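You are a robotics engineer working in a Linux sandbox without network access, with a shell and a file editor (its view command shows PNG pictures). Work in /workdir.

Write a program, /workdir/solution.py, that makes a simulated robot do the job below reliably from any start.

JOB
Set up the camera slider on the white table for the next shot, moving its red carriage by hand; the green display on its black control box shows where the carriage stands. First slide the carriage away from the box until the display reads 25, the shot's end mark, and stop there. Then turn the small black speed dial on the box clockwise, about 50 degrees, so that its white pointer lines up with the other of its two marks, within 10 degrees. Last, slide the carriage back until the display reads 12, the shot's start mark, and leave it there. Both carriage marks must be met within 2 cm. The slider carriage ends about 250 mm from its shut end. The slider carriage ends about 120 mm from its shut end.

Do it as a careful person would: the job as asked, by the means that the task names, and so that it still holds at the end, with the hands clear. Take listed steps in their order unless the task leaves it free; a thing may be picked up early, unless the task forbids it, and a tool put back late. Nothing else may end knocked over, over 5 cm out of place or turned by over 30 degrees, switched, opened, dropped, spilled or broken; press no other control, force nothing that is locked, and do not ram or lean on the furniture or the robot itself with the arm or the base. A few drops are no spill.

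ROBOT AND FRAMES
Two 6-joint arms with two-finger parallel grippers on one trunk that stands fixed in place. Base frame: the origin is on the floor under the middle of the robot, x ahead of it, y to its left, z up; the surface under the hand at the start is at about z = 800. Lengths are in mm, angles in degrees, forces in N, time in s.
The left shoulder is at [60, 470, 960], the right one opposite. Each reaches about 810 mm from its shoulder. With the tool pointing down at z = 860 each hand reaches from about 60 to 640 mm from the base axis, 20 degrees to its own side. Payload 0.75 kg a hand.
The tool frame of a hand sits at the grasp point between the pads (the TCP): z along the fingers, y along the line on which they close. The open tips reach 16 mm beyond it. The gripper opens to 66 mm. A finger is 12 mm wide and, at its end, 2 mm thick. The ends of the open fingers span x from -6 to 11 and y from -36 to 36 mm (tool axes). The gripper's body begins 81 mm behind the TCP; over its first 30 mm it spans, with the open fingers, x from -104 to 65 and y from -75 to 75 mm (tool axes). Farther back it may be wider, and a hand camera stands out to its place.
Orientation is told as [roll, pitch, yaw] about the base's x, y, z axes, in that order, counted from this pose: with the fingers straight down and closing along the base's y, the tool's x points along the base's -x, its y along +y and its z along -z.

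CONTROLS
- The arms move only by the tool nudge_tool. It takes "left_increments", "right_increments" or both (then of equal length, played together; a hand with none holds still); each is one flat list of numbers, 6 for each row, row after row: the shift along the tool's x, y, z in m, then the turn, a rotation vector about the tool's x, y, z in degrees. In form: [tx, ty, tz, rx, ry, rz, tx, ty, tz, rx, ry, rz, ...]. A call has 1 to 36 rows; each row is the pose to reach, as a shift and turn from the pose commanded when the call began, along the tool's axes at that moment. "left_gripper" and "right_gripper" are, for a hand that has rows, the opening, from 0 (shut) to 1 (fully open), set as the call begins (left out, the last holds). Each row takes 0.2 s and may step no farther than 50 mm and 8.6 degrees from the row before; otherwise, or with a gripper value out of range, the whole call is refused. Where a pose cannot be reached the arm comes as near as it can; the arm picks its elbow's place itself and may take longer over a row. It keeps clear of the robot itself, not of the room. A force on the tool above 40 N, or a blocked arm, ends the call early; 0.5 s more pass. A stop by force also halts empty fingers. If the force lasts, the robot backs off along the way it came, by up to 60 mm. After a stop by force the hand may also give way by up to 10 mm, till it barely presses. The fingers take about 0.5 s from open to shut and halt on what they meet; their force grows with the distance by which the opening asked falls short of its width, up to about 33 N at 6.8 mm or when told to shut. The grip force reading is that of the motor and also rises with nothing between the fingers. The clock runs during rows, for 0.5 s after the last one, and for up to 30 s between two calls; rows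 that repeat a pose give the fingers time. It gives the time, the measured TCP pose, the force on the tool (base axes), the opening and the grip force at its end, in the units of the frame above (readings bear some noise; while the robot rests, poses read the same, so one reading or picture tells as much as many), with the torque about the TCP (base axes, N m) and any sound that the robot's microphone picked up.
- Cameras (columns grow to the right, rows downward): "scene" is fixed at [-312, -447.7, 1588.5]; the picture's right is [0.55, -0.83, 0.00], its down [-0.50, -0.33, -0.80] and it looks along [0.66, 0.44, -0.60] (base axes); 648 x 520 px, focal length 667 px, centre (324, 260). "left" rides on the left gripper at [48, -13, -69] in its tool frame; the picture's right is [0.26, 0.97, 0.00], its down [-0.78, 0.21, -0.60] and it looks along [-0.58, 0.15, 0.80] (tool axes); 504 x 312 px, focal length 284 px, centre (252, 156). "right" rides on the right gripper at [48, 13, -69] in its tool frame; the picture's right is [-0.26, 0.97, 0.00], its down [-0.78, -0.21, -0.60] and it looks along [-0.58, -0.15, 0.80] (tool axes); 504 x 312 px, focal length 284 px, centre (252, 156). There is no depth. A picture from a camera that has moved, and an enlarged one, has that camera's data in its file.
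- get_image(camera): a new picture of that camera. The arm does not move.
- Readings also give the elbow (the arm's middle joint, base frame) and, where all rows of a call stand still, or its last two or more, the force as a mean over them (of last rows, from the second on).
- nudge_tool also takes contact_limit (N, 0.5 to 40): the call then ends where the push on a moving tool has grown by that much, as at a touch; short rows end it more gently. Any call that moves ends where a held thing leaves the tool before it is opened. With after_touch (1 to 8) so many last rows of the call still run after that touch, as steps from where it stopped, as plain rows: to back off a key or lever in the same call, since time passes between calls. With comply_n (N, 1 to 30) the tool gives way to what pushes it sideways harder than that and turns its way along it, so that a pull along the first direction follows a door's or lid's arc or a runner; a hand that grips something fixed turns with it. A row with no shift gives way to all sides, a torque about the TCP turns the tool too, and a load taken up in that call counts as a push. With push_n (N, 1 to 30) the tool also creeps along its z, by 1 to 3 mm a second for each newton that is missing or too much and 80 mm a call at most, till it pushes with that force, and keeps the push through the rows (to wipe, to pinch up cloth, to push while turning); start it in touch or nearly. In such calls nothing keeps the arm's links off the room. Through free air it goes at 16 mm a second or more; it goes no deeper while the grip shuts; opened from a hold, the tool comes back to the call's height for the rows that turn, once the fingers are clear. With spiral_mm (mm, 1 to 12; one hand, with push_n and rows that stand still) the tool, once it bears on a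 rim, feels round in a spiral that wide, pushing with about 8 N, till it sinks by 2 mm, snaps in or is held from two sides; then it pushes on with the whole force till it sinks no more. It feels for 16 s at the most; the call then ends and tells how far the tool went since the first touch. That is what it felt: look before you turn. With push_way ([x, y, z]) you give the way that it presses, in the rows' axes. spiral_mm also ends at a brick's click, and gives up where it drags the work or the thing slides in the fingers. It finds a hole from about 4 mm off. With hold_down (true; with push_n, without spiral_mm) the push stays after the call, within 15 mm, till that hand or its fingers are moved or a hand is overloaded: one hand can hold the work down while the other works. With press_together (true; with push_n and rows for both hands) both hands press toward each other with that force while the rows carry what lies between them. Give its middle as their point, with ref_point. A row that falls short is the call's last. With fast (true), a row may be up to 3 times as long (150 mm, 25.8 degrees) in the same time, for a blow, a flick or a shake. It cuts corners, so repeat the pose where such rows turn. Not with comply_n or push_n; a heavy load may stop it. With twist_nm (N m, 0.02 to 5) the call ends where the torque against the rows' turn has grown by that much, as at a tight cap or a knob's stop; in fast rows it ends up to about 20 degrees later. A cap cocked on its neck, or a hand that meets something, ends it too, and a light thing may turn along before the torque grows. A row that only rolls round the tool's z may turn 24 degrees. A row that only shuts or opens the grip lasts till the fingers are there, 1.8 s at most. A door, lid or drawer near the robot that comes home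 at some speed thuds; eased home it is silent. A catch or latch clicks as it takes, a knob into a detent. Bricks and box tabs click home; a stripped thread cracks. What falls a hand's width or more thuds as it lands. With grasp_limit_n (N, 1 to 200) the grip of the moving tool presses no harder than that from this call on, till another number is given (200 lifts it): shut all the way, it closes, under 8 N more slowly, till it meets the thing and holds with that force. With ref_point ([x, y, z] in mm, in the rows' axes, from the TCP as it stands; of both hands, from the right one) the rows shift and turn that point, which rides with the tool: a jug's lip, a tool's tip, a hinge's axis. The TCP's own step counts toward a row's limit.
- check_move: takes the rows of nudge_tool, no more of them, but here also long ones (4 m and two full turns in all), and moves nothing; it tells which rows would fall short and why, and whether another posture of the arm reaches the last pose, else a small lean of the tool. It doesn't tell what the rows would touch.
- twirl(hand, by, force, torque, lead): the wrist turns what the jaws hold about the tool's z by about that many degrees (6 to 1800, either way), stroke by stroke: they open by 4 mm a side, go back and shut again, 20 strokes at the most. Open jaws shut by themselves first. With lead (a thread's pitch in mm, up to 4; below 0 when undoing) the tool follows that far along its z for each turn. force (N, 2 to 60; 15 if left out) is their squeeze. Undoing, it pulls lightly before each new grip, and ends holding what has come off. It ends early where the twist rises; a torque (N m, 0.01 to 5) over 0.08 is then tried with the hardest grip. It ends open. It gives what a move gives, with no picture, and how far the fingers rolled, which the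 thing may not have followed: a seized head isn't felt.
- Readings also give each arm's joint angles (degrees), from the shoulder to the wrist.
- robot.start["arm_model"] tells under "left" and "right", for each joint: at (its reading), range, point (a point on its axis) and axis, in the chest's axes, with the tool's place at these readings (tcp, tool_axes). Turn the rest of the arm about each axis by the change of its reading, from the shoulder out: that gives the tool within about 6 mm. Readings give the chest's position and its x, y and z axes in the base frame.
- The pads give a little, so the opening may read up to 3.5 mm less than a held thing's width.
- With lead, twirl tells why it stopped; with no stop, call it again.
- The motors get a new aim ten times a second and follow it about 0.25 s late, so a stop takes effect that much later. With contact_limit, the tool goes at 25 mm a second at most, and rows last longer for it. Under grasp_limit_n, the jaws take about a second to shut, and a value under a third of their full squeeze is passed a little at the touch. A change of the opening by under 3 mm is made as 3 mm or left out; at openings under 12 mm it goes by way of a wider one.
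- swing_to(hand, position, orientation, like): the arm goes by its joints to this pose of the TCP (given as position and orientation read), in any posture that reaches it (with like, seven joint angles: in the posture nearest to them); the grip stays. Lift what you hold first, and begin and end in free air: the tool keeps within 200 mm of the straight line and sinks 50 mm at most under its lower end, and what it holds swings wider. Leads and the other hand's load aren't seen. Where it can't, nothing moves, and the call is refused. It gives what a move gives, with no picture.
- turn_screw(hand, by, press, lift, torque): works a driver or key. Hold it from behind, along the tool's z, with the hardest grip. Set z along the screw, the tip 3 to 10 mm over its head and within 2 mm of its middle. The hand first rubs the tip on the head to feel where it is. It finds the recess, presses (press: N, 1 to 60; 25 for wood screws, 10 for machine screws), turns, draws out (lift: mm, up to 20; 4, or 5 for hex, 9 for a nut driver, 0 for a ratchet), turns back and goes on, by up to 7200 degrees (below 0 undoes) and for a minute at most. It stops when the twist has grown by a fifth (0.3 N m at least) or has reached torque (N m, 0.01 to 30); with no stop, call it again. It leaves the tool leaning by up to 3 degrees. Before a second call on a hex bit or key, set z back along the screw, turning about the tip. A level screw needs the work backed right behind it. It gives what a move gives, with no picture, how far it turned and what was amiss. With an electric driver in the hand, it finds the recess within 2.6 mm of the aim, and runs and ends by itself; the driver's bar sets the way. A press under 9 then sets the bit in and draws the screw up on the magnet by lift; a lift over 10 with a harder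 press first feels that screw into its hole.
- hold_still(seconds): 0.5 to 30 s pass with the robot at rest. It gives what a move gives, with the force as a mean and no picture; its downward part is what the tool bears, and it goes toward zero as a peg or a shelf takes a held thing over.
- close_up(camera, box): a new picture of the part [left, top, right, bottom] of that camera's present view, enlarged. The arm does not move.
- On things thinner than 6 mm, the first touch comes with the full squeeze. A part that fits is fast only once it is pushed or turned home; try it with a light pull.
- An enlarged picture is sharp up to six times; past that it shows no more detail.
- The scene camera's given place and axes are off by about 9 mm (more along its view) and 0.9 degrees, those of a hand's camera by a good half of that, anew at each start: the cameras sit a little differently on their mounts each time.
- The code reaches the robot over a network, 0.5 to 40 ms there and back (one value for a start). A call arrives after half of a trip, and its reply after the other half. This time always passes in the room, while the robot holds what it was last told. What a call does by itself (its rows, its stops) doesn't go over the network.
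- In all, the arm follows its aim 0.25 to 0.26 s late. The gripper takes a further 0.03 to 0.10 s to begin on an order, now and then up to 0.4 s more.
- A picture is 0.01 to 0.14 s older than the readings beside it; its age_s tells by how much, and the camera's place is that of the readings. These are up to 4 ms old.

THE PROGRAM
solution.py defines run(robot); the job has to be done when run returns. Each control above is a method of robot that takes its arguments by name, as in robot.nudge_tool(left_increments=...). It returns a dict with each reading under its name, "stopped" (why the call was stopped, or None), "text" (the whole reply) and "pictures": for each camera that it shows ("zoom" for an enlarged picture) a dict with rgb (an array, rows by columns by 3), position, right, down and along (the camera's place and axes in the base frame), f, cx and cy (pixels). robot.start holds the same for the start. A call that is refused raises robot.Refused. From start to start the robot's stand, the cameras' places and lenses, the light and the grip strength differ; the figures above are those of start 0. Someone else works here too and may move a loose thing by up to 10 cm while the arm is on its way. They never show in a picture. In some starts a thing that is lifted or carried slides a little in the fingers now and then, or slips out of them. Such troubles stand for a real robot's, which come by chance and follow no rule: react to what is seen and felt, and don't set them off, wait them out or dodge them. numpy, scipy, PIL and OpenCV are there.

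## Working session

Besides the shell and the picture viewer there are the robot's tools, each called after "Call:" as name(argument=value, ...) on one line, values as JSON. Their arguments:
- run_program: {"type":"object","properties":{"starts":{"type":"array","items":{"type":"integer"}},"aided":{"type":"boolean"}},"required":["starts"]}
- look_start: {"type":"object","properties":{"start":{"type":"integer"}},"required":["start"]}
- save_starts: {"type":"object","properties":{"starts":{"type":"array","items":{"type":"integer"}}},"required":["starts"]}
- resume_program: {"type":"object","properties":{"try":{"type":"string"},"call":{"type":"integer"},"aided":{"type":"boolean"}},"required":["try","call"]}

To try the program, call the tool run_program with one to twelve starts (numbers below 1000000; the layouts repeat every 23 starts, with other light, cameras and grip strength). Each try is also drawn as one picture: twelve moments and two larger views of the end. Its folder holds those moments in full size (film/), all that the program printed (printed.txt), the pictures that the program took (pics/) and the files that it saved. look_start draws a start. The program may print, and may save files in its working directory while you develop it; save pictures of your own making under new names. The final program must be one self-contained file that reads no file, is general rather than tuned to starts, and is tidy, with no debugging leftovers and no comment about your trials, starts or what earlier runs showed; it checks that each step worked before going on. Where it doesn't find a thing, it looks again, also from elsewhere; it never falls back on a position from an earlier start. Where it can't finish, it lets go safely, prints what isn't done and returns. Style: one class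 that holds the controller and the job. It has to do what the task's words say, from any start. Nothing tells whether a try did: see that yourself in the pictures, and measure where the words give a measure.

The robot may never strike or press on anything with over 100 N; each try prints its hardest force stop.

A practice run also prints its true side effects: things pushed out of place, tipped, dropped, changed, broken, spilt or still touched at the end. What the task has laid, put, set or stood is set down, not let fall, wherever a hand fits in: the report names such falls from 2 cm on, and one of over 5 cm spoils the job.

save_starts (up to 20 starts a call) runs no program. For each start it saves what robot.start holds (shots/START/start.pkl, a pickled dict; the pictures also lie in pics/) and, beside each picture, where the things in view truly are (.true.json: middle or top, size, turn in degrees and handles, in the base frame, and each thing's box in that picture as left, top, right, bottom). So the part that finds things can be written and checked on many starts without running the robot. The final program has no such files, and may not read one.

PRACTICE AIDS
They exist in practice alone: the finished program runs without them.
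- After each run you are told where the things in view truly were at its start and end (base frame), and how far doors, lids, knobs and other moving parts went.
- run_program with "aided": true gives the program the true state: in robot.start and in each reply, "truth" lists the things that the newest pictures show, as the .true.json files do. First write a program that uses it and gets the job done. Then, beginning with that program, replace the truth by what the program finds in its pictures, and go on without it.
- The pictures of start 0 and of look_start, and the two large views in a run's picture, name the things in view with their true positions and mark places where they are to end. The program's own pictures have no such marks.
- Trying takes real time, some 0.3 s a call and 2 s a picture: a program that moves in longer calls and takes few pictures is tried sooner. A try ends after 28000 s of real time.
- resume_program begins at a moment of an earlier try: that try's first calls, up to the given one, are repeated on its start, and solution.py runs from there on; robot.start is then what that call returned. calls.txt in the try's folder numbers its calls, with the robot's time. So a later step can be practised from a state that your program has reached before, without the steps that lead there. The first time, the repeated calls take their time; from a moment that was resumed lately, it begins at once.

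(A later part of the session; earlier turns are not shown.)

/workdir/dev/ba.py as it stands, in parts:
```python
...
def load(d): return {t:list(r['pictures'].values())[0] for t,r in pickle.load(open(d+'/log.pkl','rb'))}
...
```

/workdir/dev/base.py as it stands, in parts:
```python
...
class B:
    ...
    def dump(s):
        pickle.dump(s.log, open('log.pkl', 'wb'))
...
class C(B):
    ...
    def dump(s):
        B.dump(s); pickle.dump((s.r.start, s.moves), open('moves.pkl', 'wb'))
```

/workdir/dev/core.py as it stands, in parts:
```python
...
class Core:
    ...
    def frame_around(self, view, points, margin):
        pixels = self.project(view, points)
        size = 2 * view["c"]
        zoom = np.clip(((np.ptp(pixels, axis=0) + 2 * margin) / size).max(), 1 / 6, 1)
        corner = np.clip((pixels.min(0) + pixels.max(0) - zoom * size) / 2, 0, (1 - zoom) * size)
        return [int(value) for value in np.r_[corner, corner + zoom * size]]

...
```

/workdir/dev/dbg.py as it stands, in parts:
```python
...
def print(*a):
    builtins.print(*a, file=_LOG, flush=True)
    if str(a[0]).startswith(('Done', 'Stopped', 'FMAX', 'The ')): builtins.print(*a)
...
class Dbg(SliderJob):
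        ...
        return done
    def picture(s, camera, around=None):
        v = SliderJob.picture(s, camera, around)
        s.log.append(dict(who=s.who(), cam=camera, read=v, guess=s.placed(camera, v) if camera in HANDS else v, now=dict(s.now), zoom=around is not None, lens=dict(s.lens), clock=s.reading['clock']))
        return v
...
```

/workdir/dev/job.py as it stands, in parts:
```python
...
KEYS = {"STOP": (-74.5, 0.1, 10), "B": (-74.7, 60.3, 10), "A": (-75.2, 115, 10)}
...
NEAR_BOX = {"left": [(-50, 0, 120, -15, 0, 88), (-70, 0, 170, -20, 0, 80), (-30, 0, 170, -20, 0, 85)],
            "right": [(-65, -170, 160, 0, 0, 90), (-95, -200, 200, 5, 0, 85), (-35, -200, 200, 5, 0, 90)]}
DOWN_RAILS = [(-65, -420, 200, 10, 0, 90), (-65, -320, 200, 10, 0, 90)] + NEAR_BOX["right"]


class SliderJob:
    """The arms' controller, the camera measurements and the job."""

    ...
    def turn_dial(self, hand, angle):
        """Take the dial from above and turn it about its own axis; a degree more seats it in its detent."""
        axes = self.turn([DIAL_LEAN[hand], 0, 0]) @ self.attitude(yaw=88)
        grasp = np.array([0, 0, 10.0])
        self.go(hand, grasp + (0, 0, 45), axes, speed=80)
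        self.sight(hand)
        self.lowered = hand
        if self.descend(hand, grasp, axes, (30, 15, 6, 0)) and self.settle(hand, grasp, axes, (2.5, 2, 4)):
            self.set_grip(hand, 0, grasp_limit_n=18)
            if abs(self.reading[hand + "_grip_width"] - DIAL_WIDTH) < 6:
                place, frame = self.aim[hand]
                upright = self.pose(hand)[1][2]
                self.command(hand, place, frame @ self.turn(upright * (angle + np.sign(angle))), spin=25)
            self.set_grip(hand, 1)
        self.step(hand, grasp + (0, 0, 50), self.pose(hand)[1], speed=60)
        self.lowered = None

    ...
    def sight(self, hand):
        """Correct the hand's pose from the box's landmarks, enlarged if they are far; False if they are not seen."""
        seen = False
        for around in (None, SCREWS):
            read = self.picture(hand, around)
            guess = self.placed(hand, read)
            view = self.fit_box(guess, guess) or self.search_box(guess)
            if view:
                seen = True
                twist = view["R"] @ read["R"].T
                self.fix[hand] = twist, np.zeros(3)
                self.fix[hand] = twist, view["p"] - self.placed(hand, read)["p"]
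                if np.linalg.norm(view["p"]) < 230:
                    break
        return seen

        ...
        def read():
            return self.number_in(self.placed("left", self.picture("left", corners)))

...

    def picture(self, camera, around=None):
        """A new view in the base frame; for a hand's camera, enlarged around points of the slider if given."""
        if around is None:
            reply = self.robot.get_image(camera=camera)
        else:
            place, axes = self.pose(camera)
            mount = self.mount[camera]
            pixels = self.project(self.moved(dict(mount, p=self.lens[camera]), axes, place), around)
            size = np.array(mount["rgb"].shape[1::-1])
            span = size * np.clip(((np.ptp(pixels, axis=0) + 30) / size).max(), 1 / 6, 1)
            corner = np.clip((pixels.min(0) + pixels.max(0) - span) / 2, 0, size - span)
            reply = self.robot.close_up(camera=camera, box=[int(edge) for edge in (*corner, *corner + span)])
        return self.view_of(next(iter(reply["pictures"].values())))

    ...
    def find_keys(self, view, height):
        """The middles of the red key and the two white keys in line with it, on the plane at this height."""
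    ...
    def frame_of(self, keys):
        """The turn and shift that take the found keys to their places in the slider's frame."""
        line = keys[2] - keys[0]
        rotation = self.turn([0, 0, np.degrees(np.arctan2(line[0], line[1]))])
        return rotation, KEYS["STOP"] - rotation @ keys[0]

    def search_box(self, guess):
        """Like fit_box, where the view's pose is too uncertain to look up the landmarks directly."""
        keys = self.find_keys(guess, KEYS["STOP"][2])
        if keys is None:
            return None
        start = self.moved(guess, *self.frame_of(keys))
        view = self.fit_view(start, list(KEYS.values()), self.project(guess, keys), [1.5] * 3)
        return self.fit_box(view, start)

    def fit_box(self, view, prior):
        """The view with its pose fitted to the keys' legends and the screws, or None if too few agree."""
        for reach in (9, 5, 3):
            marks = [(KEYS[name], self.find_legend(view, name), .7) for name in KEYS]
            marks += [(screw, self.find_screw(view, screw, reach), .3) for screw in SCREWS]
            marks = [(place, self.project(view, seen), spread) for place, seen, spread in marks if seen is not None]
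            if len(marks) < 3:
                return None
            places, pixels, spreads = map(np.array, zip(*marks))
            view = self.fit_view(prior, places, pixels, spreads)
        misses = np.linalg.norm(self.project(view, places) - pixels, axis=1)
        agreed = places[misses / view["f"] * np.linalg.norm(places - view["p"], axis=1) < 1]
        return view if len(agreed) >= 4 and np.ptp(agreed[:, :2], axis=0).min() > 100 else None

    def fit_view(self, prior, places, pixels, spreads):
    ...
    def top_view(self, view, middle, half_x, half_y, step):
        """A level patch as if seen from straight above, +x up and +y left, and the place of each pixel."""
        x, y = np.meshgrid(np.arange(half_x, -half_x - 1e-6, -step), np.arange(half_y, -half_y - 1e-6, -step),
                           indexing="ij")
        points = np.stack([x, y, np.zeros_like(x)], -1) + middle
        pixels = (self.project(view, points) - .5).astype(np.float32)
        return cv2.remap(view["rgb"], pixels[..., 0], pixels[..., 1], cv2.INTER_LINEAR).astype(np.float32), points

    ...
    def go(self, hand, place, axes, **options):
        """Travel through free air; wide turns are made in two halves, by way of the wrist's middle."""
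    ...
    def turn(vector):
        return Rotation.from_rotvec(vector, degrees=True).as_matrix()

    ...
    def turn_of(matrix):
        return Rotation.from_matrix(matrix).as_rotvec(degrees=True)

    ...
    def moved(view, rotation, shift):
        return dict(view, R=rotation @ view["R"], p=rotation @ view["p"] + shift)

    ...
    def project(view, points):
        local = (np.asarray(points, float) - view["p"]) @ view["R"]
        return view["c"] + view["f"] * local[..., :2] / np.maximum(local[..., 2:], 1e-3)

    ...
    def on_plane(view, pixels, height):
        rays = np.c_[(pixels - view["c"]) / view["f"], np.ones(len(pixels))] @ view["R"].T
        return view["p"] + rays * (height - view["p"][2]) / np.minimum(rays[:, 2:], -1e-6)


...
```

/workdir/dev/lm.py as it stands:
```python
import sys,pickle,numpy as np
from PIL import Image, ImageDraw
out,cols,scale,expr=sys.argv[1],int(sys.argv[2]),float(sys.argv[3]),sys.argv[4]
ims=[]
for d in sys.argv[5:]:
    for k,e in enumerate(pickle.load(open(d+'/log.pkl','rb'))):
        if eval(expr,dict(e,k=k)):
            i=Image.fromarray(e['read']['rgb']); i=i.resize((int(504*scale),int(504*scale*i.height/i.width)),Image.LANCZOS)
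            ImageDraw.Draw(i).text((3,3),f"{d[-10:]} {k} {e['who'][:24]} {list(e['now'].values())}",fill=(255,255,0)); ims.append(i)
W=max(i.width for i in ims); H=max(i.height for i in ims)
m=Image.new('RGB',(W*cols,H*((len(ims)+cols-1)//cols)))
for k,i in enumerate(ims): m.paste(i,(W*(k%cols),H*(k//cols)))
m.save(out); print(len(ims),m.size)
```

Call:
run_program(starts=[23,0,6,9,12,26,29,32,35,27,30,25], aided=true)

```text
start 23: the program ran to its end; ended at 106 s after 100 calls; force stops 0; side effects: none; picture: runs/015_start23/film.png
truly, at the start (base frame, mm): slider carriage middle [329.0, -160.0, 870.0], slid to 40.0 (shut 0.0, open 600.0); camera slider speed dial middle [355.0, -5.0, 871.0], turned to 0.0 degrees (shut 0.0, open 50.0)
truly, at the end (base frame, mm): slider carriage middle [329.0, -240.0, 870.0], slid to 120.2 (shut 0.0, open 600.0); camera slider speed dial middle [355.0, -5.0, 871.0], turned to 50.0 degrees (shut 0.0, open 50.0); camera slider start end key middle [280.0, 110.0, 867.0], slid to -0.0 (shut 0.0, open 3.0); camera slider far end key middle [280.0, 55.0, 867.0], slid to -0.0 (shut 0.0, open 3.0); camera slider stop key middle [280.0, -5.0, 867.0], slid to -0.0 (shut 0.0, open 3.0)
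truly, parts that move: slider carriage slides from 0 (shut) to 600 (open) mm: 40 at the start, 40 to 250.5 on the way, 120.2 at the end; camera slider speed dial turns from 0 (shut) to 50 (open) degrees: 0 at the start, 0 to 50 on the way, 50 at the end; camera slider stop key slides from 0 (shut) to 3 (open) mm: -0 at the start, -0 to -0 on the way, -0 at the end; camera slider far end key slides from 0 (shut) to 3 (open) mm: -0 at the start, -0 to -0 on the way, -0 at the end; camera slider start end key slides from 0 (shut) to 3 (open) mm: -0 at the start, -0 to -0 on the way, -0 at the end
Done: the dial is at its other mark and the display reads 12.
FMAX 25.8

start 0: the program ran to its end; ended at 112 s after 106 calls; force stops 0; side effects: none; picture: runs/015_start0/film.png
truly, at the start (base frame, mm): slider carriage middle [329.0, -160.0, 870.0], slid to 40.0 (shut 0.0, open 600.0); camera slider speed dial middle [355.0, -5.0, 871.0], turned to 0.0 degrees (shut 0.0, open 50.0); camera slider stop key middle [280.0, -5.0, 867.0], slid to -0.0 (shut 0.0, open 3.0)
truly, at the end (base frame, mm): slider carriage middle [329.0, -239.0, 870.0], slid to 118.9 (shut 0.0, open 600.0); camera slider speed dial middle [355.0, -5.0, 871.0], turned to 50.0 degrees (shut 0.0, open 50.0); camera slider start end key middle [280.0, 110.0, 867.0], slid to -0.0 (shut 0.0, open 3.0); camera slider far end key middle [280.0, 55.0, 867.0], slid to -0.0 (shut 0.0, open 3.0); camera slider stop key middle [280.0, -5.0, 867.0], slid to -0.0 (shut 0.0, open 3.0)
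truly, parts that move: slider carriage slides from 0 (shut) to 600 (open) mm: 40 at the start, 40 to 251.6 on the way, 118.9 at the end; camera slider speed dial turns from 0 (shut) to 50 (open) degrees: 0 at the start, 0 to 50 on the way, 50 at the end; camera slider stop key slides from 0 (shut) to 3 (open) mm: -0 at the start, -0 to -0 on the way, -0 at the end; camera slider far end key slides from 0 (shut) to 3 (open) mm: -0 at the start, -0 to -0 on the way, -0 at the end; product turntable speed dial turns from 0 (shut) to 100 (open) degrees: 0 at the start, 0 to 0 on the way, 0 at the end; camera slider start end key slides from 0 (shut) to 3 (open) mm: -0 at the start, -0 to -0 on the way, -0 at the end
Done: the dial is at its other mark and the display reads 12.
FMAX 24.6

start 6: the program ran to its end; ended at 106 s after 99 calls; force stops 0; side effects: none; picture: runs/015_start6/film.png
truly, at the start (base frame, mm): slider carriage middle [329.0, -160.0, 870.0], slid to 40.0 (shut 0.0, open 600.0); camera slider speed dial middle [355.0, -5.0, 871.0], turned to 0.0 degrees (shut 0.0, open 50.0)
truly, at the end (base frame, mm): slider carriage middle [329.0, -239.0, 870.0], slid to 119.0 (shut 0.0, open 600.0); camera slider speed dial middle [355.0, -5.0, 871.0], turned to 50.0 degrees (shut 0.0, open 50.0); camera slider start end key middle [280.0, 110.0, 867.0], slid to -0.0 (shut 0.0, open 3.0); camera slider far end key middle [280.0, 55.0, 867.0], slid to -0.0 (shut 0.0, open 3.0); camera slider stop key middle [280.0, -5.0, 867.0], slid to -0.0 (shut 0.0, open 3.0)
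truly, parts that move: slider carriage slides from 0 (shut) to 600 (open) mm: 40 at the start, 40 to 251.6 on the way, 119 at the end; camera slider speed dial turns from 0 (shut) to 50 (open) degrees: 0 at the start, 0 to 50 on the way, 50 at the end; camera slider stop key slides from 0 (shut) to 3 (open) mm: -0 at the start, -0 to -0 on the way, -0 at the end; camera slider far end key slides from 0 (shut) to 3 (open) mm: -0 at the start, -0 to -0 on the way, -0 at the end; product turntable speed dial turns from 0 (shut) to 100 (open) degrees: 0 at the start, 0 to 0 on the way, 0 at the end; camera slider start end key slides from 0 (shut) to 3 (open) mm: -0 at the start, -0 to -0 on the way, -0 at the end
Done: the dial is at its other mark and the display reads 12.
FMAX 25.5

start 9: the program ran to its end; ended at 108 s after 101 calls; force stops 0; side effects: none; picture: runs/015_start9/film.png
truly, at the start (base frame, mm): slider carriage middle [329.0, -160.0, 870.0], slid to 40.0 (shut 0.0, open 600.0); camera slider speed dial middle [355.0, -5.0, 871.0], turned to 0.0 degrees (shut 0.0, open 50.0); product turntable speed dial middle [465.0, -685.0, 861.0], turned to 0.0 degrees (shut 0.0, open 100.0); camera slider start end key middle [280.0, 110.0, 867.0], slid to -0.0 (shut 0.0, open 3.0)
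truly, at the end (base frame, mm): slider carriage middle [329.0, -240.0, 870.0], slid to 119.8 (shut 0.0, open 600.0); camera slider speed dial middle [355.0, -5.0, 871.0], turned to 50.0 degrees (shut 0.0, open 50.0); camera slider start end key middle [280.0, 110.0, 867.0], slid to -0.0 (shut 0.0, open 3.0); camera slider far end key middle [280.0, 55.0, 867.0], slid to -0.0 (shut 0.0, open 3.0); camera slider stop key middle [280.0, -5.0, 867.0], slid to -0.0 (shut 0.0, open 3.0)
truly, parts that move: slider carriage slides from 0 (shut) to 600 (open) mm: 40 at the start, 40 to 252.5 on the way, 119.8 at the end; camera slider speed dial turns from 0 (shut) to 50 (open) degrees: 0 at the start, 0 to 50 on the way, 50 at the end; product turntable speed dial turns from 0 (shut) to 100 (open) degrees: 0 at the start, 0 to 0 on the way, 0 at the end; camera slider start end key slides from 0 (shut) to 3 (open) mm: -0 at the start, -0 to -0 on the way, -0 at the end; camera slider stop key slides from 0 (shut) to 3 (open) mm: -0 at the start, -0 to -0 on the way, -0 at the end; camera slider far end key slides from 0 (shut) to 3 (open) mm: -0 at the start, -0 to -0 on the way, -0 at the end
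Done: the dial is at its other mark and the display reads 12.
FMAX 25.9

start 12: the program ran to its end; ended at 107 s after 100 calls; force stops 0; side effects: none; picture: runs/015_start12/film.png
truly, at the start (base frame, mm): slider carriage middle [329.0, -160.0, 870.0], slid to 40.0 (shut 0.0, open 600.0); camera slider speed dial middle [355.0, -5.0, 871.0], turned to 0.0 degrees (shut 0.0, open 50.0); camera slider stop key middle [280.0, -5.0, 867.0], slid to -0.0 (shut 0.0, open 3.0)
truly, at the end (base frame, mm): slider carriage middle [329.0, -241.0, 870.0], slid to 120.5 (shut 0.0, open 600.0); camera slider speed dial middle [355.0, -5.0, 871.0], turned to 50.0 degrees (shut 0.0, open 50.0); camera slider start end key middle [280.0, 110.0, 867.0], slid to -0.0 (shut 0.0, open 3.0); camera slider far end key middle [280.0, 55.0, 867.0], slid to -0.0 (shut 0.0, open 3.0); camera slider stop key middle [280.0, -5.0, 867.0], slid to -0.0 (shut 0.0, open 3.0)
truly, parts that move: slider carriage slides from 0 (shut) to 600 (open) mm: 40 at the start, 40 to 251.8 on the way, 120.5 at the end; camera slider speed dial turns from 0 (shut) to 50 (open) degrees: 0 at the start, 0 to 50 on the way, 50 at the end; camera slider stop key slides from 0 (shut) to 3 (open) mm: -0 at the start, -0 to -0 on the way, -0 at the end; product turntable speed dial turns from 0 (shut) to 100 (open) degrees: 0 at the start, 0 to 0 on the way, 0 at the end; camera slider far end key slides from 0 (shut) to 3 (open) mm: -0 at the start, -0 to -0 on the way, -0 at the end; camera slider start end key slides from 0 (shut) to 3 (open) mm: -0 at the start, -0 to -0 on the way, -0 at the end
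Done: the dial is at its other mark and the display reads 12.
FMAX 25.4

start 26: the program ran to its end; ended at 108 s after 99 calls; force stops 0; side effects: none; picture: runs/015_start26/film.png
truly, at the start (base frame, mm): slider carriage middle [329.0, -160.0, 870.0], slid to 40.0 (shut 0.0, open 600.0); camera slider speed dial middle [355.0, -5.0, 871.0], turned to 0.0 degrees (shut 0.0, open 50.0); camera slider stop key middle [280.0, -5.0, 867.0], slid to -0.0 (shut 0.0, open 3.0)
truly, at the end (base frame, mm): slider carriage middle [329.0, -241.0, 870.0], slid to 120.9 (shut 0.0, open 600.0); camera slider speed dial middle [355.0, -5.0, 871.0], turned to 50.0 degrees (shut 0.0, open 50.0); camera slider start end key middle [280.0, 110.0, 867.0], slid to -0.0 (shut 0.0, open 3.0); camera slider far end key middle [280.0, 55.0, 867.0], slid to -0.0 (shut 0.0, open 3.0); camera slider stop key middle [280.0, -5.0, 867.0], slid to -0.0 (shut 0.0, open 3.0); product turntable speed dial middle [465.0, -685.0, 861.0], turned to 0.0 degrees (shut 0.0, open 100.0)
truly, parts that move: slider carriage slides from 0 (shut) to 600 (open) mm: 40 at the start, 40 to 249.1 on the way, 120.9 at the end; camera slider speed dial turns from 0 (shut) to 50 (open) degrees: 0 at the start, 0 to 50 on the way, 50 at the end; camera slider stop key slides from 0 (shut) to 3 (open) mm: -0 at the start, -0 to -0 on the way, -0 at the end; product turntable speed dial turns from 0 (shut) to 100 (open) degrees: 0 at the start, 0 to 0 on the way, 0 at the end; camera slider far end key slides from 0 (shut) to 3 (open) mm: -0 at the start, -0 to -0 on the way, -0 at the end; camera slider start end key slides from 0 (shut) to 3 (open) mm: -0 at the start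, -0 to -0 on the way, -0 at the end
Done: the dial is at its other mark and the display reads 12.
FMAX 24.6

start 29: the program ran to its end; ended at 14 s after 18 calls; force stops 0; side effects: none; picture: runs/015_start29/film.png
truly, at the start (base frame, mm): slider carriage middle [329.0, -160.0, 870.0], slid to 40.0 (shut 0.0, open 600.0); camera slider speed dial middle [355.0, -5.0, 871.0], turned to 0.0 degrees (shut 0.0, open 50.0); camera slider stop key middle [280.0, -5.0, 867.0], slid to -0.0 (shut 0.0, open 3.0); camera slider start end key middle [280.0, 110.0, 867.0], slid to -0.0 (shut 0.0, open 3.0); camera slider far end key middle [280.0, 55.0, 867.0], slid to -0.0 (shut 0.0, open 3.0)
truly, at the end (base frame, mm): slider carriage middle [329.0, -160.0, 870.0], slid to 40.0 (shut 0.0, open 600.0); camera slider speed dial middle [355.0, -5.0, 871.0], turned to 0.0 degrees (shut 0.0, open 50.0); camera slider start end key middle [280.0, 110.0, 867.0], slid to -0.0 (shut 0.0, open 3.0); camera slider far end key middle [280.0, 55.0, 867.0], slid to -0.0 (shut 0.0, open 3.0); camera slider stop key middle [280.0, -5.0, 867.0], slid to -0.0 (shut 0.0, open 3.0)
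truly, parts that move: slider carriage slides from 0 (shut) to 600 (open) mm: 40 at the start, 40 to 40 on the way, 40 at the end; camera slider speed dial turns from 0 (shut) to 50 (open) degrees: 0 at the start, 0 to 0 on the way, 0 at the end; camera slider stop key slides from 0 (shut) to 3 (open) mm: -0 at the start, -0 to -0 on the way, -0 at the end; camera slider start end key slides from 0 (shut) to 3 (open) mm: -0 at the start, -0 to -0 on the way, -0 at the end; camera slider far end key slides from 0 (shut) to 3 (open) mm: -0 at the start, -0 to -0 on the way, -0 at the end; product turntable speed dial turns from 0 (shut) to 100 (open) degrees: 0 at the start, 0 to 0 on the way, 0 at the end
Stopped because the right camera could not make out the control box. Not done: sliding the carriage to 25; turning the speed dial to its other mark; sliding the carriage back to 12.
FMAX 27.1

start 32: the program ran to its end; ended at 110 s after 98 calls; force stops 0; side effects: none; picture: runs/015_start32/film.png
truly, at the start (base frame, mm): slider carriage middle [329.0, -160.0, 870.0], slid to 40.0 (shut 0.0, open 600.0); camera slider speed dial middle [355.0, -5.0, 871.0], turned to 0.0 degrees (shut 0.0, open 50.0); product turntable speed dial middle [465.0, -685.0, 861.0], turned to 0.0 degrees (shut 0.0, open 100.0); camera slider start end key middle [280.0, 110.0, 867.0], slid to -0.0 (shut 0.0, open 3.0)
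truly, at the end (base frame, mm): slider carriage middle [329.0, -242.0, 870.0], slid to 122.1 (shut 0.0, open 600.0); camera slider speed dial middle [355.0, -5.0, 871.0], turned to 50.0 degrees (shut 0.0, open 50.0); camera slider start end key middle [280.0, 110.0, 867.0], slid to -0.0 (shut 0.0, open 3.0); camera slider far end key middle [280.0, 55.0, 867.0], slid to -0.0 (shut 0.0, open 3.0); camera slider stop key middle [280.0, -5.0, 867.0], slid to -0.0 (shut 0.0, open 3.0)
truly, parts that move: slider carriage slides from 0 (shut) to 600 (open) mm: 40 at the start, 40 to 251 on the way, 122.1 at the end; camera slider speed dial turns from 0 (shut) to 50 (open) degrees: 0 at the start, 0 to 50 on the way, 50 at the end; product turntable speed dial turns from 0 (shut) to 100 (open) degrees: 0 at the start, 0 to 0 on the way, 0 at the end; camera slider start end key slides from 0 (shut) to 3 (open) mm: -0 at the start, -0 to -0 on the way, -0 at the end; camera slider stop key slides from 0 (shut) to 3 (open) mm: -0 at the start, -0 to -0 on the way, -0 at the end; camera slider far end key slides from 0 (shut) to 3 (open) mm: -0 at the start, -0 to -0 on the way, -0 at the end
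Done: the dial is at its other mark and the display reads 12.
FMAX 26.6

start 35: the program ran to its end; ended at 106 s after 98 calls; force stops 0; side effects: none; picture: runs/015_start35/film.png
truly, at the start (base frame, mm): slider carriage middle [329.0, -160.0, 870.0], slid to 40.0 (shut 0.0, open 600.0); camera slider speed dial middle [355.0, -5.0, 871.0], turned to 0.0 degrees (shut 0.0, open 50.0); camera slider stop key middle [280.0, -5.0, 867.0], slid to -0.0 (shut 0.0, open 3.0); camera slider start end key middle [280.0, 110.0, 867.0], slid to -0.0 (shut 0.0, open 3.0)
truly, at the end (base frame, mm): slider carriage middle [329.0, -242.0, 870.0], slid to 122.0 (shut 0.0, open 600.0); camera slider speed dial middle [355.0, -5.0, 871.0], turned to 50.0 degrees (shut 0.0, open 50.0); camera slider start end key middle [280.0, 110.0, 867.0], slid to -0.0 (shut 0.0, open 3.0); camera slider far end key middle [280.0, 55.0, 867.0], slid to -0.0 (shut 0.0, open 3.0); camera slider stop key middle [280.0, -5.0, 867.0], slid to -0.0 (shut 0.0, open 3.0)
truly, parts that move: slider carriage slides from 0 (shut) to 600 (open) mm: 40 at the start, 40 to 249.8 on the way, 122 at the end; camera slider speed dial turns from 0 (shut) to 50 (open) degrees: 0 at the start, 0 to 50 on the way, 50 at the end; camera slider stop key slides from 0 (shut) to 3 (open) mm: -0 at the start, -0 to -0 on the way, -0 at the end; camera slider start end key slides from 0 (shut) to 3 (open) mm: -0 at the start, -0 to -0 on the way, -0 at the end; camera slider far end key slides from 0 (shut) to 3 (open) mm: -0 at the start, -0 to -0 on the way, -0 at the end
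Done: the dial is at its other mark and the display reads 12.
FMAX 24.9

start 27: the program ran to its end; ended at 143 s after 125 calls; force stops 0; side effects: none; picture: runs/015_start27/film.png
truly, at the start (base frame, mm): slider carriage middle [329.0, -60.0, 870.0], slid to 40.0 (shut 0.0, open 600.0); camera slider speed dial middle [355.0, 95.0, 871.0], turned to 0.0 degrees (shut 0.0, open 50.0); camera slider stop key middle [280.0, 95.0, 867.0], slid to -0.0 (shut 0.0, open 3.0); camera slider far end key middle [280.0, 155.0, 867.0], slid to -0.0 (shut 0.0, open 3.0); camera slider start end key middle [280.0, 210.0, 867.0], slid to -0.0 (shut 0.0, open 3.0)
truly, at the end (base frame, mm): slider carriage middle [329.0, -139.0, 870.0], slid to 119.0 (shut 0.0, open 600.0); camera slider speed dial middle [355.0, 95.0, 871.0], turned to 50.0 degrees (shut 0.0, open 50.0); camera slider start end key middle [280.0, 210.0, 867.0], slid to -0.0 (shut 0.0, open 3.0); camera slider far end key middle [280.0, 155.0, 867.0], slid to -0.0 (shut 0.0, open 3.0); camera slider stop key middle [280.0, 95.0, 867.0], slid to -0.0 (shut 0.0, open 3.0)
truly, parts that move: slider carriage slides from 0 (shut) to 600 (open) mm: 40 at the start, 40 to 253.6 on the way, 119 at the end; camera slider speed dial turns from 0 (shut) to 50 (open) degrees: 0 at the start, 0 to 50 on the way, 50 at the end; camera slider stop key slides from 0 (shut) to 3 (open) mm: -0 at the start, -0 to -0 on the way, -0 at the end; camera slider far end key slides from 0 (shut) to 3 (open) mm: -0 at the start, -0 to -0 on the way, -0 at the end; camera slider start end key slides from 0 (shut) to 3 (open) mm: -0 at the start, -0 to -0 on the way, -0 at the end; product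 turntable speed dial turns from 0 (shut) to 100 (open) degrees: 0 at the start, 0 to 0 on the way, 0 at the end
Done: the dial is at its other mark and the display reads 12.
FMAX 28.3

start 30: the program ran to its end; ended at 146 s after 121 calls; force stops 0; side effects: none; picture: runs/015_start30/film.png
truly, at the start (base frame, mm): slider carriage middle [329.0, -60.0, 870.0], slid to 40.0 (shut 0.0, open 600.0); camera slider speed dial middle [355.0, 95.0, 871.0], turned to 0.0 degrees (shut 0.0, open 50.0); camera slider stop key middle [280.0, 95.0, 867.0], slid to -0.0 (shut 0.0, open 3.0); camera slider far end key middle [280.0, 155.0, 867.0], slid to -0.0 (shut 0.0, open 3.0); camera slider start end key middle [280.0, 210.0, 867.0], slid to -0.0 (shut 0.0, open 3.0)
truly, at the end (base frame, mm): slider carriage middle [329.0, -142.0, 870.0], slid to 122.0 (shut 0.0, open 600.0); camera slider speed dial middle [355.0, 95.0, 871.0], turned to 50.0 degrees (shut 0.0, open 50.0); camera slider start end key middle [280.0, 210.0, 867.0], slid to -0.0 (shut 0.0, open 3.0); camera slider far end key middle [280.0, 155.0, 867.0], slid to -0.0 (shut 0.0, open 3.0); camera slider stop key middle [280.0, 95.0, 867.0], slid to -0.0 (shut 0.0, open 3.0)
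truly, parts that move: slider carriage slides from 0 (shut) to 600 (open) mm: 40 at the start, 40 to 249.8 on the way, 122 at the end; camera slider speed dial turns from 0 (shut) to 50 (open) degrees: 0 at the start, 0 to 50 on the way, 50 at the end; camera slider stop key slides from 0 (shut) to 3 (open) mm: -0 at the start, -0 to -0 on the way, -0 at the end; camera slider far end key slides from 0 (shut) to 3 (open) mm: -0 at the start, -0 to -0 on the way, -0 at the end; camera slider start end key slides from 0 (shut) to 3 (open) mm: -0 at the start, -0 to -0 on the way, -0 at the end
Done: the dial is at its other mark and the display reads 12.
FMAX 28.9

start 25: the program ran to its end; ended at 119 s after 104 calls; force stops 0; side effects: none; picture: runs/015_start25/film.png
truly, at the start (base frame, mm): slider carriage middle [329.0, -110.0, 870.0], slid to 40.0 (shut 0.0, open 600.0); camera slider speed dial middle [355.0, 45.0, 871.0], turned to 0.0 degrees (shut 0.0, open 50.0); camera slider start end key middle [280.0, 160.0, 867.0], slid to -0.0 (shut 0.0, open 3.0)
truly, at the end (base frame, mm): slider carriage middle [329.0, -190.0, 870.0], slid to 120.1 (shut 0.0, open 600.0); camera slider speed dial middle [355.0, 45.0, 871.0], turned to 50.0 degrees (shut 0.0, open 50.0); camera slider start end key middle [280.0, 160.0, 867.0], slid to -0.0 (shut 0.0, open 3.0); camera slider far end key middle [280.0, 105.0, 867.0], slid to -0.0 (shut 0.0, open 3.0); camera slider stop key middle [280.0, 45.0, 867.0], slid to -0.0 (shut 0.0, open 3.0)
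truly, parts that move: slider carriage slides from 0 (shut) to 600 (open) mm: 40 at the start, 40 to 252.3 on the way, 120.1 at the end; camera slider speed dial turns from 0 (shut) to 50 (open) degrees: 0 at the start, 0 to 50 on the way, 50 at the end; camera slider start end key slides from 0 (shut) to 3 (open) mm: -0 at the start, -0 to -0 on the way, -0 at the end; camera slider stop key slides from 0 (shut) to 3 (open) mm: -0 at the start, -0 to -0 on the way, -0 at the end; camera slider far end key slides from 0 (shut) to 3 (open) mm: -0 at the start, -0 to -0 on the way, -0 at the end; product turntable speed dial turns from 0 (shut) to 100 (open) degrees: 0 at the start, 0 to 0 on the way, 0 at the end
Done: the dial is at its other mark and the display reads 12.
FMAX 26.6
```

```bash
cd /workdir; cat runs/015_start29/dbg.txt | cut -c1-170; python dev/lm.py /tmp/m.png 3 1.0 "cam=='right'" runs/015_start29
```

```text
  t1.4 r [  29.2 -298.3  195.7] [  0.5 -10.4   0. ] lag[ 0.8 -1.7 -5.7] F9 Mz-0.06 el97 w66.0 g0.0 [40.0, 0.0] visit<calibrate<calibrate 
CAL right [3.4 3.8 2.9]
  t5.2 l [-30.6  61.7 187. ] [  7.2 -13.6 -26.3] lag[ 0.6 -1.8  3. ] F27 Mz-0.14 el56 w66.0 g0.1 [40.0, 0.0] visit<calibrate<calibrate 
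CAL left [ 3.7 -2.3 -3. ]
  t8.2 l [-32.7 226.9 163. ] [  -0.3    1.2 -100. ] lag[-2.2  3.1  7. ] F19 Mz0.01 el91 w66.0 g0.0 [40.0, 0.0] visit<look<read_display<slide_to 
     fit_box none 3 sight<sight<look<read_display<
SIGHT left True E [-2.5 -1.3 -2.3] d [-355.9   -7.4 -859.5] change [ -6.7 -21.    0.5]
NUMBER 4 40.0
  t11.5 r [ -64.9 -171.8  160.9] [-0.5  0.3 89.6] lag[-0.1  1.8 -0.9] F15 Mz0.02 el94 w66.0 g0.1 [40.0, 0.0] visit<look<push_with_right<slide_to 
     fit_box none 6 sight<sight<look<push_with_rig
     fit_box none 7 sight<sight<look<push_with_rig
     fit_box none 7 search_box<sight<sight<look<pu
SIGHT right False E [0.  0.  0.5] d [-349.2   13.6 -860. ] change [0. 0. 0.]
  t12.8 r [ -92.8 -196.6  194.8] [ 0.2 -4.2 85.2] lag[-2.2 -3.4  5.2] F15 Mz0.01 el98 w66.0 g0.0 [40.0, 0.0] visit<look<push_with_right<slide_to 
     fit_box none 8 sight<sight<look<push_with_rig
     fit_box none 9 sight<sight<look<push_with_rig
SIGHT right False E [0.  0.  0.5] d [-349.2   13.6 -860. ] change [0. 0. 0.]
  t14.0 r [ -38.3 -199.1  200.4] [-0.2 -4.7 90.1] lag[ 3.3 -1.  -0.4] F15 Mz-0.04 el90 w66.0 g0.1 [40.0, 0.0] visit<look<push_with_right<slide_to 
     fit_box none 10 sight<sight<look<push_with_rig
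     fit_box none 11 sight<sight<look<push_with_rig
     fit_box none 11 search_box<sight<sight<look<pu
SIGHT right False E [0.  0.  0.5] d [-349.2   13.6 -860. ] change [0. 0. 0.]
Stopped because the right camera could not make out the control box. Not done: sliding the carriage to 25; turning the speed dial to its other mark; sliding the carriage 
FMAX 27.1
7 (1512, 936)
```

View /tmp/m.png

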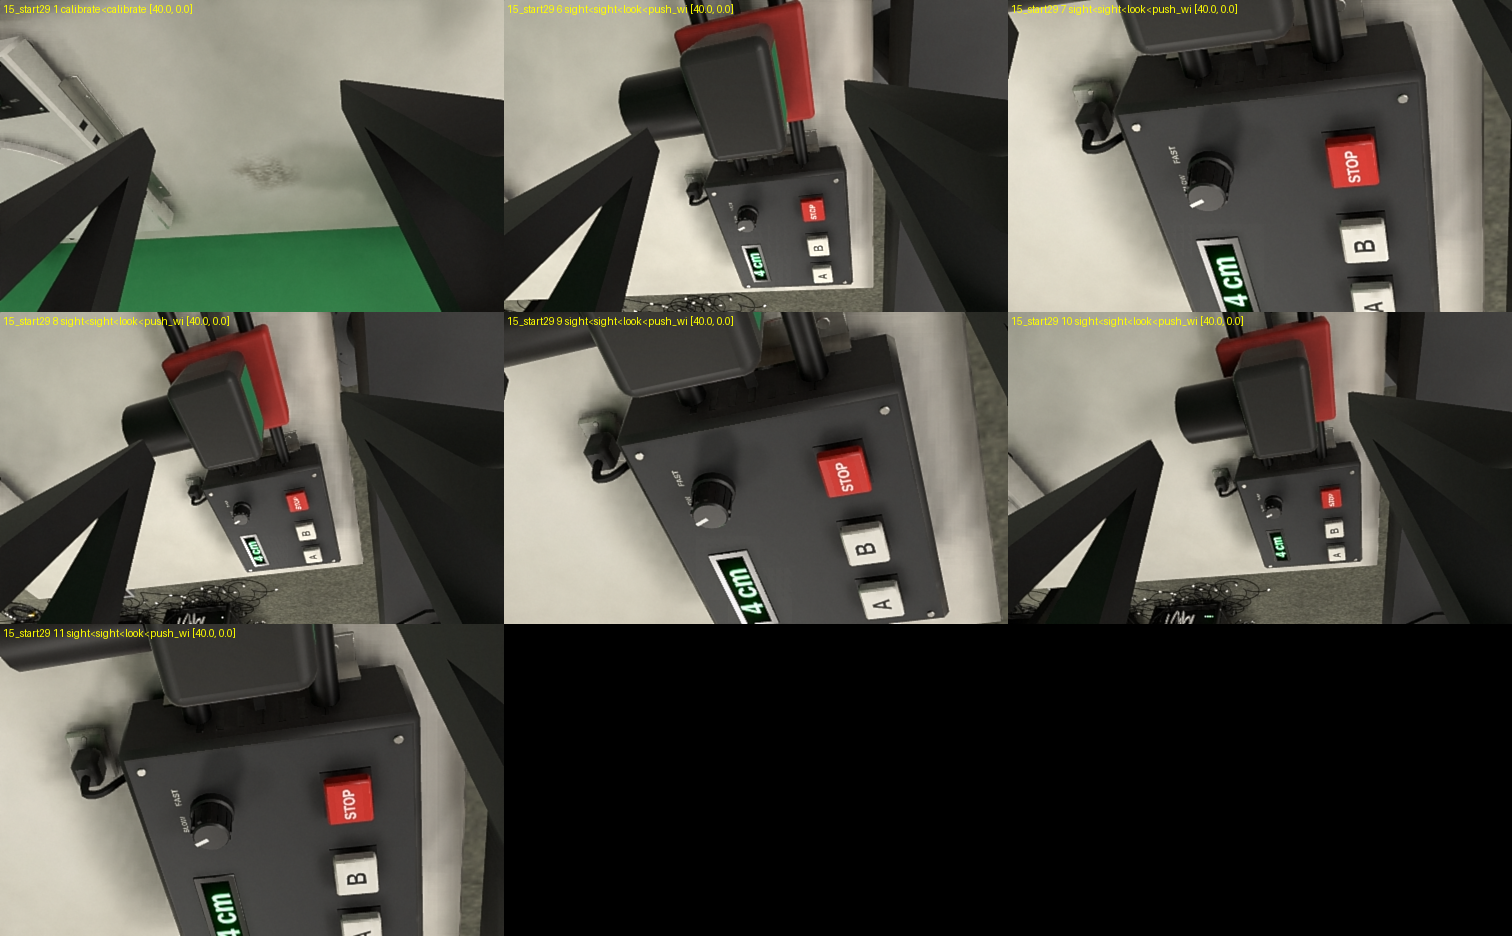

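```bash
cd /workdir; cat > dev/t9.py <<'E'
import sys,pickle,numpy as np,cv2
sys.path.insert(0,'dev'); import job
np.set_printoptions(precision=1,suppress=True,linewidth=200)
J=job.SliderJob.__new__(job.SliderJob)
L=pickle.load(open('runs/015_start29/log.pkl','rb'))
px={6:[(309,210),(314,246),(318,273)],8:[(297,189),(306,220),(313,243)],10:[(323,186),(326,218),(329,241)]}
ims=[]
for k,p in px.items():
    g=L[k]['guess']; P=J.on_plane(g,np.array(p,float),10); print(k,P[:,:2].ravel(),np.linalg.norm(P[1:]-P[0],axis=1), J.find_keys(g,10))
    ims.append(J.top_view(g,P[0],170,170,1)[0].astype(np.uint8))
cv2.imwrite('/tmp/m.png',np.hstack(ims)[...,::-1])
E
python dev/t9.py
```

```text
6 [-79.5  41.6 -75.8 112.5 -72.7 178.1] [ 70.9 136.6] None
8 [-80.7  45.6 -77.2 118.8 -74.6 185.6] [ 73.3 140.2] None
10 [-81.2  56.6 -78.9 132.5 -78.4 200.2] [ 76.  143.6] None
```

View /tmp/m.png

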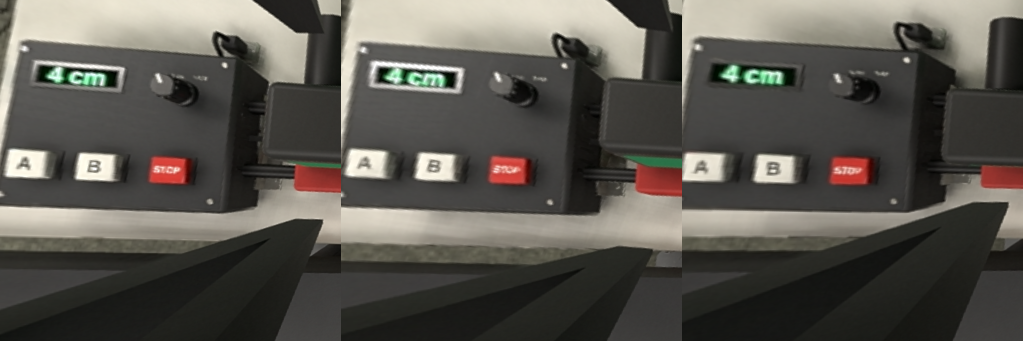

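```bash
cd /workdir; cp dev/job.py dev/job_v3.py; python - <<'E'
s=open('dev/job.py').read()
def rep(old,new):
    global s
    assert s.count(old)==1, old
    s=s.replace(old,new)
a=s.index('    def search_box(self'); b=s.index('    def fit_box(self')
s=s[:a]+'''    def search_box(self, guess):
        """Like fit_box, where the view's place and tilt are too uncertain to look up the landmarks directly."""
        for tilt in (0, 4, -4, 8, -8, 12, -12):
            tilted = dict(guess, R=guess["R"] @ self.turn([tilt, 0, 0]))
            keys = self.find_keys(tilted, KEYS["STOP"][2])
            if keys is not None:
                start = self.moved(tilted, *self.frame_of(keys))
                rough = self.fit_view(start, list(KEYS.values()), self.project(tilted, keys), [1.5] * 3)
                view = self.fit_box(rough, start)
                if view:
                    return view
        return None

'''+s[b:]
rep('''            read = self.picture(hand, around)
''','''            read = self.picture(hand, around, margin=15 if seen else 40)
''')
rep('''    def picture(self, camera, around=None):''','''    def picture(self, camera, around=None, margin=15):''')
rep('''(np.ptp(pixels, axis=0) + 30)''','''(np.ptp(pixels, axis=0) + 2 * margin)''')
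open('dev/job.py','w').write(s)
d=open('dev/dbg.py').read()
d=d.replace("def picture(s, camera, around=None):","def picture(s, camera, around=None, **o):").replace("SliderJob.picture(s, camera, around)","SliderJob.picture(s, camera, around, **o)")
open('dev/dbg.py','w').write(d)
E
cat > dev/t10.py <<'E'
import sys,pickle,glob,time,collections,numpy as np,cv2
from multiprocessing import Pool
sys.path.insert(0,'dev'); import importlib; job=importlib.import_module(sys.argv[1])
np.set_printoptions(precision=1,suppress=True,linewidth=200)
cv2.setNumThreads(1)
J=job.SliderJob.__new__(job.SliderJob)
def one(d):
    rng=np.random.default_rng(abs(hash(d[-3:].encode().hex().__len__()))+sum(d.encode())); out=[]
    for k,e in enumerate(pickle.load(open(d+'/log.pkl','rb'))):
        if not e['who'].startswith('sight'): continue
        g=e['guess']; ref=J.fit_box(g,g) or J.search_box(g)
        kind=(e['cam'],'zoom' if e['zoom'] else 'full','behind' if g['p'][1]>150 else 'far' if g['p'][1]<-330 else 'rails' if g['p'][1]<-140 else 'dial' if g['p'][2]<165 else 'over')
        if ref is None: out.append((kind,'noref',d,k,0,0)); continue
        ref=J.fit_box(ref,ref) or ref
        for n in range(3):
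            w=np.clip(rng.normal(0,4,3),-9,9); t=rng.normal(0,[15,15,6])
            p=dict(ref,R=J.turn(w)@ref['R'],p=ref['p']+t)
            v=J.fit_box(p,p) or J.search_box(p)
            if v is None: out.append((kind,'none',d,k,w,t))
            else: out.append((kind,'ok',d,k,np.linalg.norm(v['p']-ref['p']),np.linalg.norm(J.turn_of(v['R']@ref['R'].T))))
    return out
if __name__=='__main__':
    with Pool() as P: R=sum(P.map(one,sys.argv[2:]),[])
    K=collections.defaultdict(list)
    for r in R: K[r[0]].append(r)
    for k,v in sorted(K.items()):
        c=collections.Counter(r[1] for r in v); e=np.array([r[4] for r in v if r[1]=='ok'] or [0])
        print(k,dict(c),'err mm p50/p95/max',np.percentile(e,[50,95,100]))
    pickle.dump(R,open('/tmp/R.pkl','wb'))
E
nproc; export OMP_NUM_THREADS=1 OPENBLAS_NUM_THREADS=1; time python dev/t10.py job_v3 runs/014_start* runs/015_start*; time python dev/t10.py job runs/014_start* runs/015_start*
```

```text
2
('left', 'full', 'behind') {'ok': 121, 'none': 11} err mm p50/p95/max [0.3 3.1 9.6]
('left', 'full', 'dial') {'none': 25, 'ok': 20} err mm p50/p95/max [0.2 0.5 0.6]
('left', 'full', 'over') {'ok': 93, 'none': 12} err mm p50/p95/max [0.3 0.8 1.2]
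('left', 'zoom', 'behind') {'ok': 120, 'none': 12} err mm p50/p95/max [0.1 0.3 1.9]
('left', 'zoom', 'over') {'ok': 6} err mm p50/p95/max [0.4 0.8 0.8]
('right', 'full', 'dial') {'noref': 8} err mm p50/p95/max [0. 0. 0.]
('right', 'full', 'far') {'none': 35, 'ok': 25, 'noref': 5} err mm p50/p95/max [0.5 1.6 2.5]
('right', 'full', 'rails') {'ok': 88, 'none': 29, 'noref': 3} err mm p50/p95/max [0.2 2.2 3.5]
('right', 'zoom', 'dial') {'noref': 8} err mm p50/p95/max [0. 0. 0.]
('right', 'zoom', 'far') {'none': 31, 'ok': 38, 'noref': 2} err mm p50/p95/max [0.1 0.2 0.3]
('right', 'zoom', 'rails') {'none': 33, 'ok': 84, 'noref': 3} err mm p50/p95/max [0.1 0.2 0.2]
('left', 'full', 'behind') {'ok': 132} err mm p50/p95/max [0.3 3.2 9.6]
('left', 'full', 'dial') {'ok': 35, 'none': 10} err mm p50/p95/max [0.2 0.5 0.6]
('left', 'full', 'over') {'ok': 105} err mm p50/p95/max [0.3 0.8 1.2]
('left', 'zoom', 'behind') {'ok': 131, 'none': 1} err mm p50/p95/max [0.1 0.3 1.9]
('left', 'zoom', 'over') {'ok': 6} err mm p50/p95/max [0.4 0.8 0.8]
('right', 'full', 'dial') {'noref': 8} err mm p50/p95/max [0. 0. 0.]
('right', 'full', 'far') {'none': 21, 'ok': 51, 'noref': 1} err mm p50/p95/max [ 0.5  2.2 14.2]
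('right', 'full', 'rails') {'ok': 125, 'none': 1} err mm p50/p95/max [0.3 2.  3.5]
('right', 'zoom', 'dial') {'noref': 8} err mm p50/p95/max [0. 0. 0.]
('right', 'zoom', 'far') {'ok': 74, 'none': 1} err mm p50/p95/max [0.1 0.2 0.3]
('right', 'zoom', 'rails') {'ok': 120, 'noref': 2} err mm p50/p95/max [0.1 0.2 0.3]
real	0m34.471s
user	0m59.427s
sys	0m3.035s

real	0m43.627s
user	1m17.577s
sys	0m4.270s
```

```bash
cd /workdir; python dev/lm.py /tmp/m.png 4 0.8 "'turn_dial' in who and 'sight' in who and not zoom" runs/015_start{23,0,6,9,12,26,32,35,27,30,25}; grep -v EXTRA runs/015_start6/dbg.txt | grep -A16 -m1 POINTER | cut -c1-150
```

```text
11 (1612, 747)
POINTER 25.041496529950457 0.0
  t56.2 r [ 0.6 -4.6 55.1] [  0.2 -11.2  88.2] lag[-0.5  4.6 -0.1] F19 Mz0.11 el68 w65.8 g0.1 [251.6, 0.0] turn_dial<set_dial 
     fit_box none 19 sight<sight<turn_dial<set_dial
     fit_box none 20 sight<sight<turn_dial<set_dial
SIGHT right False E [-3.9 -3.7  3.4] d [-347.    -1.5 -862.5] change [0. 0. 0.]
  t57.5 r [ 1.4  3.9 44.7] [  0.2 -12.6  87.8] lag[-2.   0.8 -4.8] F7 Mz0.1 el68 w65.8 g0.1 [251.6, 0.0] step<<genexpr><descend<turn_dial<set_dia 
  t58.8 r [-0.7  0.6 24.4] [  0.3 -12.   88.1] lag[-1.3  0.2 -4.2] F6 Mz0.08 el71 w65.8 g0.1 [251.6, 0.0] step<<genexpr><descend<turn_dial<set_dia 
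  t60.0 r [-1.   0.3 15.2] [  0.3 -12.   88.2] lag[-0.3 -0.1 -3.4] F7 Mz0.07 el72 w65.8 g0.2 [251.6, 0.0] step<<genexpr><descend<turn_dial<set_dia 
  t60.9 r [-1.  -0.3  8.7] [  0.8 -11.8  87.8] lag[ 0.8  0.1 -2.2] F6 Mz0.02 el72 w65.8 g0.1 [251.6, 0.0] step<<genexpr><descend<turn_dial<set_dia 
  t64.6 r [ 6.3 -2.5  7.7] [  0.1 -12.1  87.5] lag[-6.5  2.5 -1.1] F4 Mz-0.05 el72 w24.9 g16.2 [251.6, 7.0] set_grip<turn_dial<set_dial 
  t67.5 r [ 1.3 -3.5  4.1] [  0.1 -11.2  37.5] lag[-1.5  3.3  2.5] F10 Mz0.3 el73 w25.2 g17.9 [251.6, 50.0] turn_dial<set_dial 
  t69.8 r [-0.2 -2.2  4.3] [  0.2 -11.2  36.5] lag[-0.   2.1  2.3] F12 Mz0.02 el73 w66.1 g0.1 [251.6, 50.0] set_grip<turn_dial<set_dial 
  t71.6 r [-1.7 -2.8 38.9] [-0.7 -9.2 36.5] lag[ 1.7  4.9 23.4] F9 Mz-0.01 el67 w66.1 g0.0 [251.6, 50.0] step<turn_dial<set_dial 
  t73.9 r [ -65.6 -166.7  152.9] [ 0.6  1.1 89.8] lag[ 0.6 -3.3  7.1] F15 Mz-0.05 el91 w66.1 g0.1 [251.6, 50.0] visit<look<read_pointer<set_dial 
SIGHT right True E [-3.8 -3.6  3.5] d [-347.1   -1.2 -862.9] change [-0.1  0.3 -0.5]
POINTER -25.696933926927056 50.0
NUMBER 25 251.6
```

View /tmp/m.png

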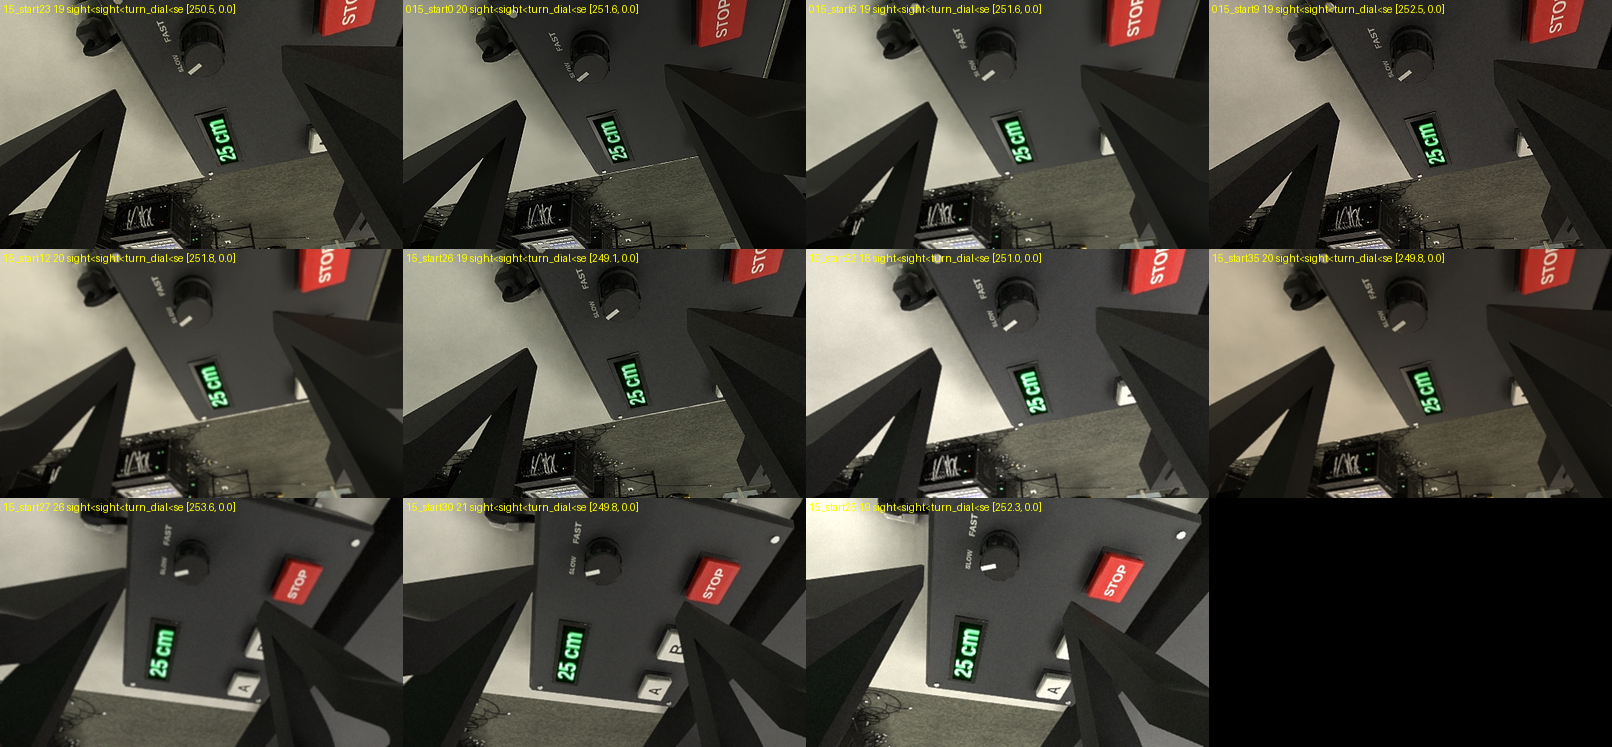

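```bash
cd /workdir; python - <<'E'
s=open('dev/job.py').read()
def rep(old,new):
    global s
    assert s.count(old)==1, old
    s=s.replace(old,new)
rep('''DOWN_RAILS = [(-65, -420, 200, 10, 0, 90), (-65, -320, 200, 10, 0, 90)] + NEAR_BOX["right"]
''','''DOWN_RAILS = [(-65, -420, 200, 10, 0, 90), (-65, -320, 200, 10, 0, 90)] + NEAR_BOX["right"]

# Where a hand that already stands as it will at the dial still sees the keys between its fingers.
NEAR_DIAL = {"left": (0, 0, 55), "right": (-35, -55, 75)}
''')
rep('''        self.go(hand, grasp + (0, 0, 45), axes, speed=80)
''','''        self.go(hand, NEAR_DIAL[hand], axes, speed=80)
''')
rep('''(30, 15, 6, 0)''','''(45, 30, 15, 6, 0)''')
open('dev/job.py','w').write(s)
E
awk 'length>120' dev/job.py; cat dev/job.py dev/dbg.py > solution.py; python -c "import ast;ast.parse(open('solution.py').read())"
```

```text
(no output)
```

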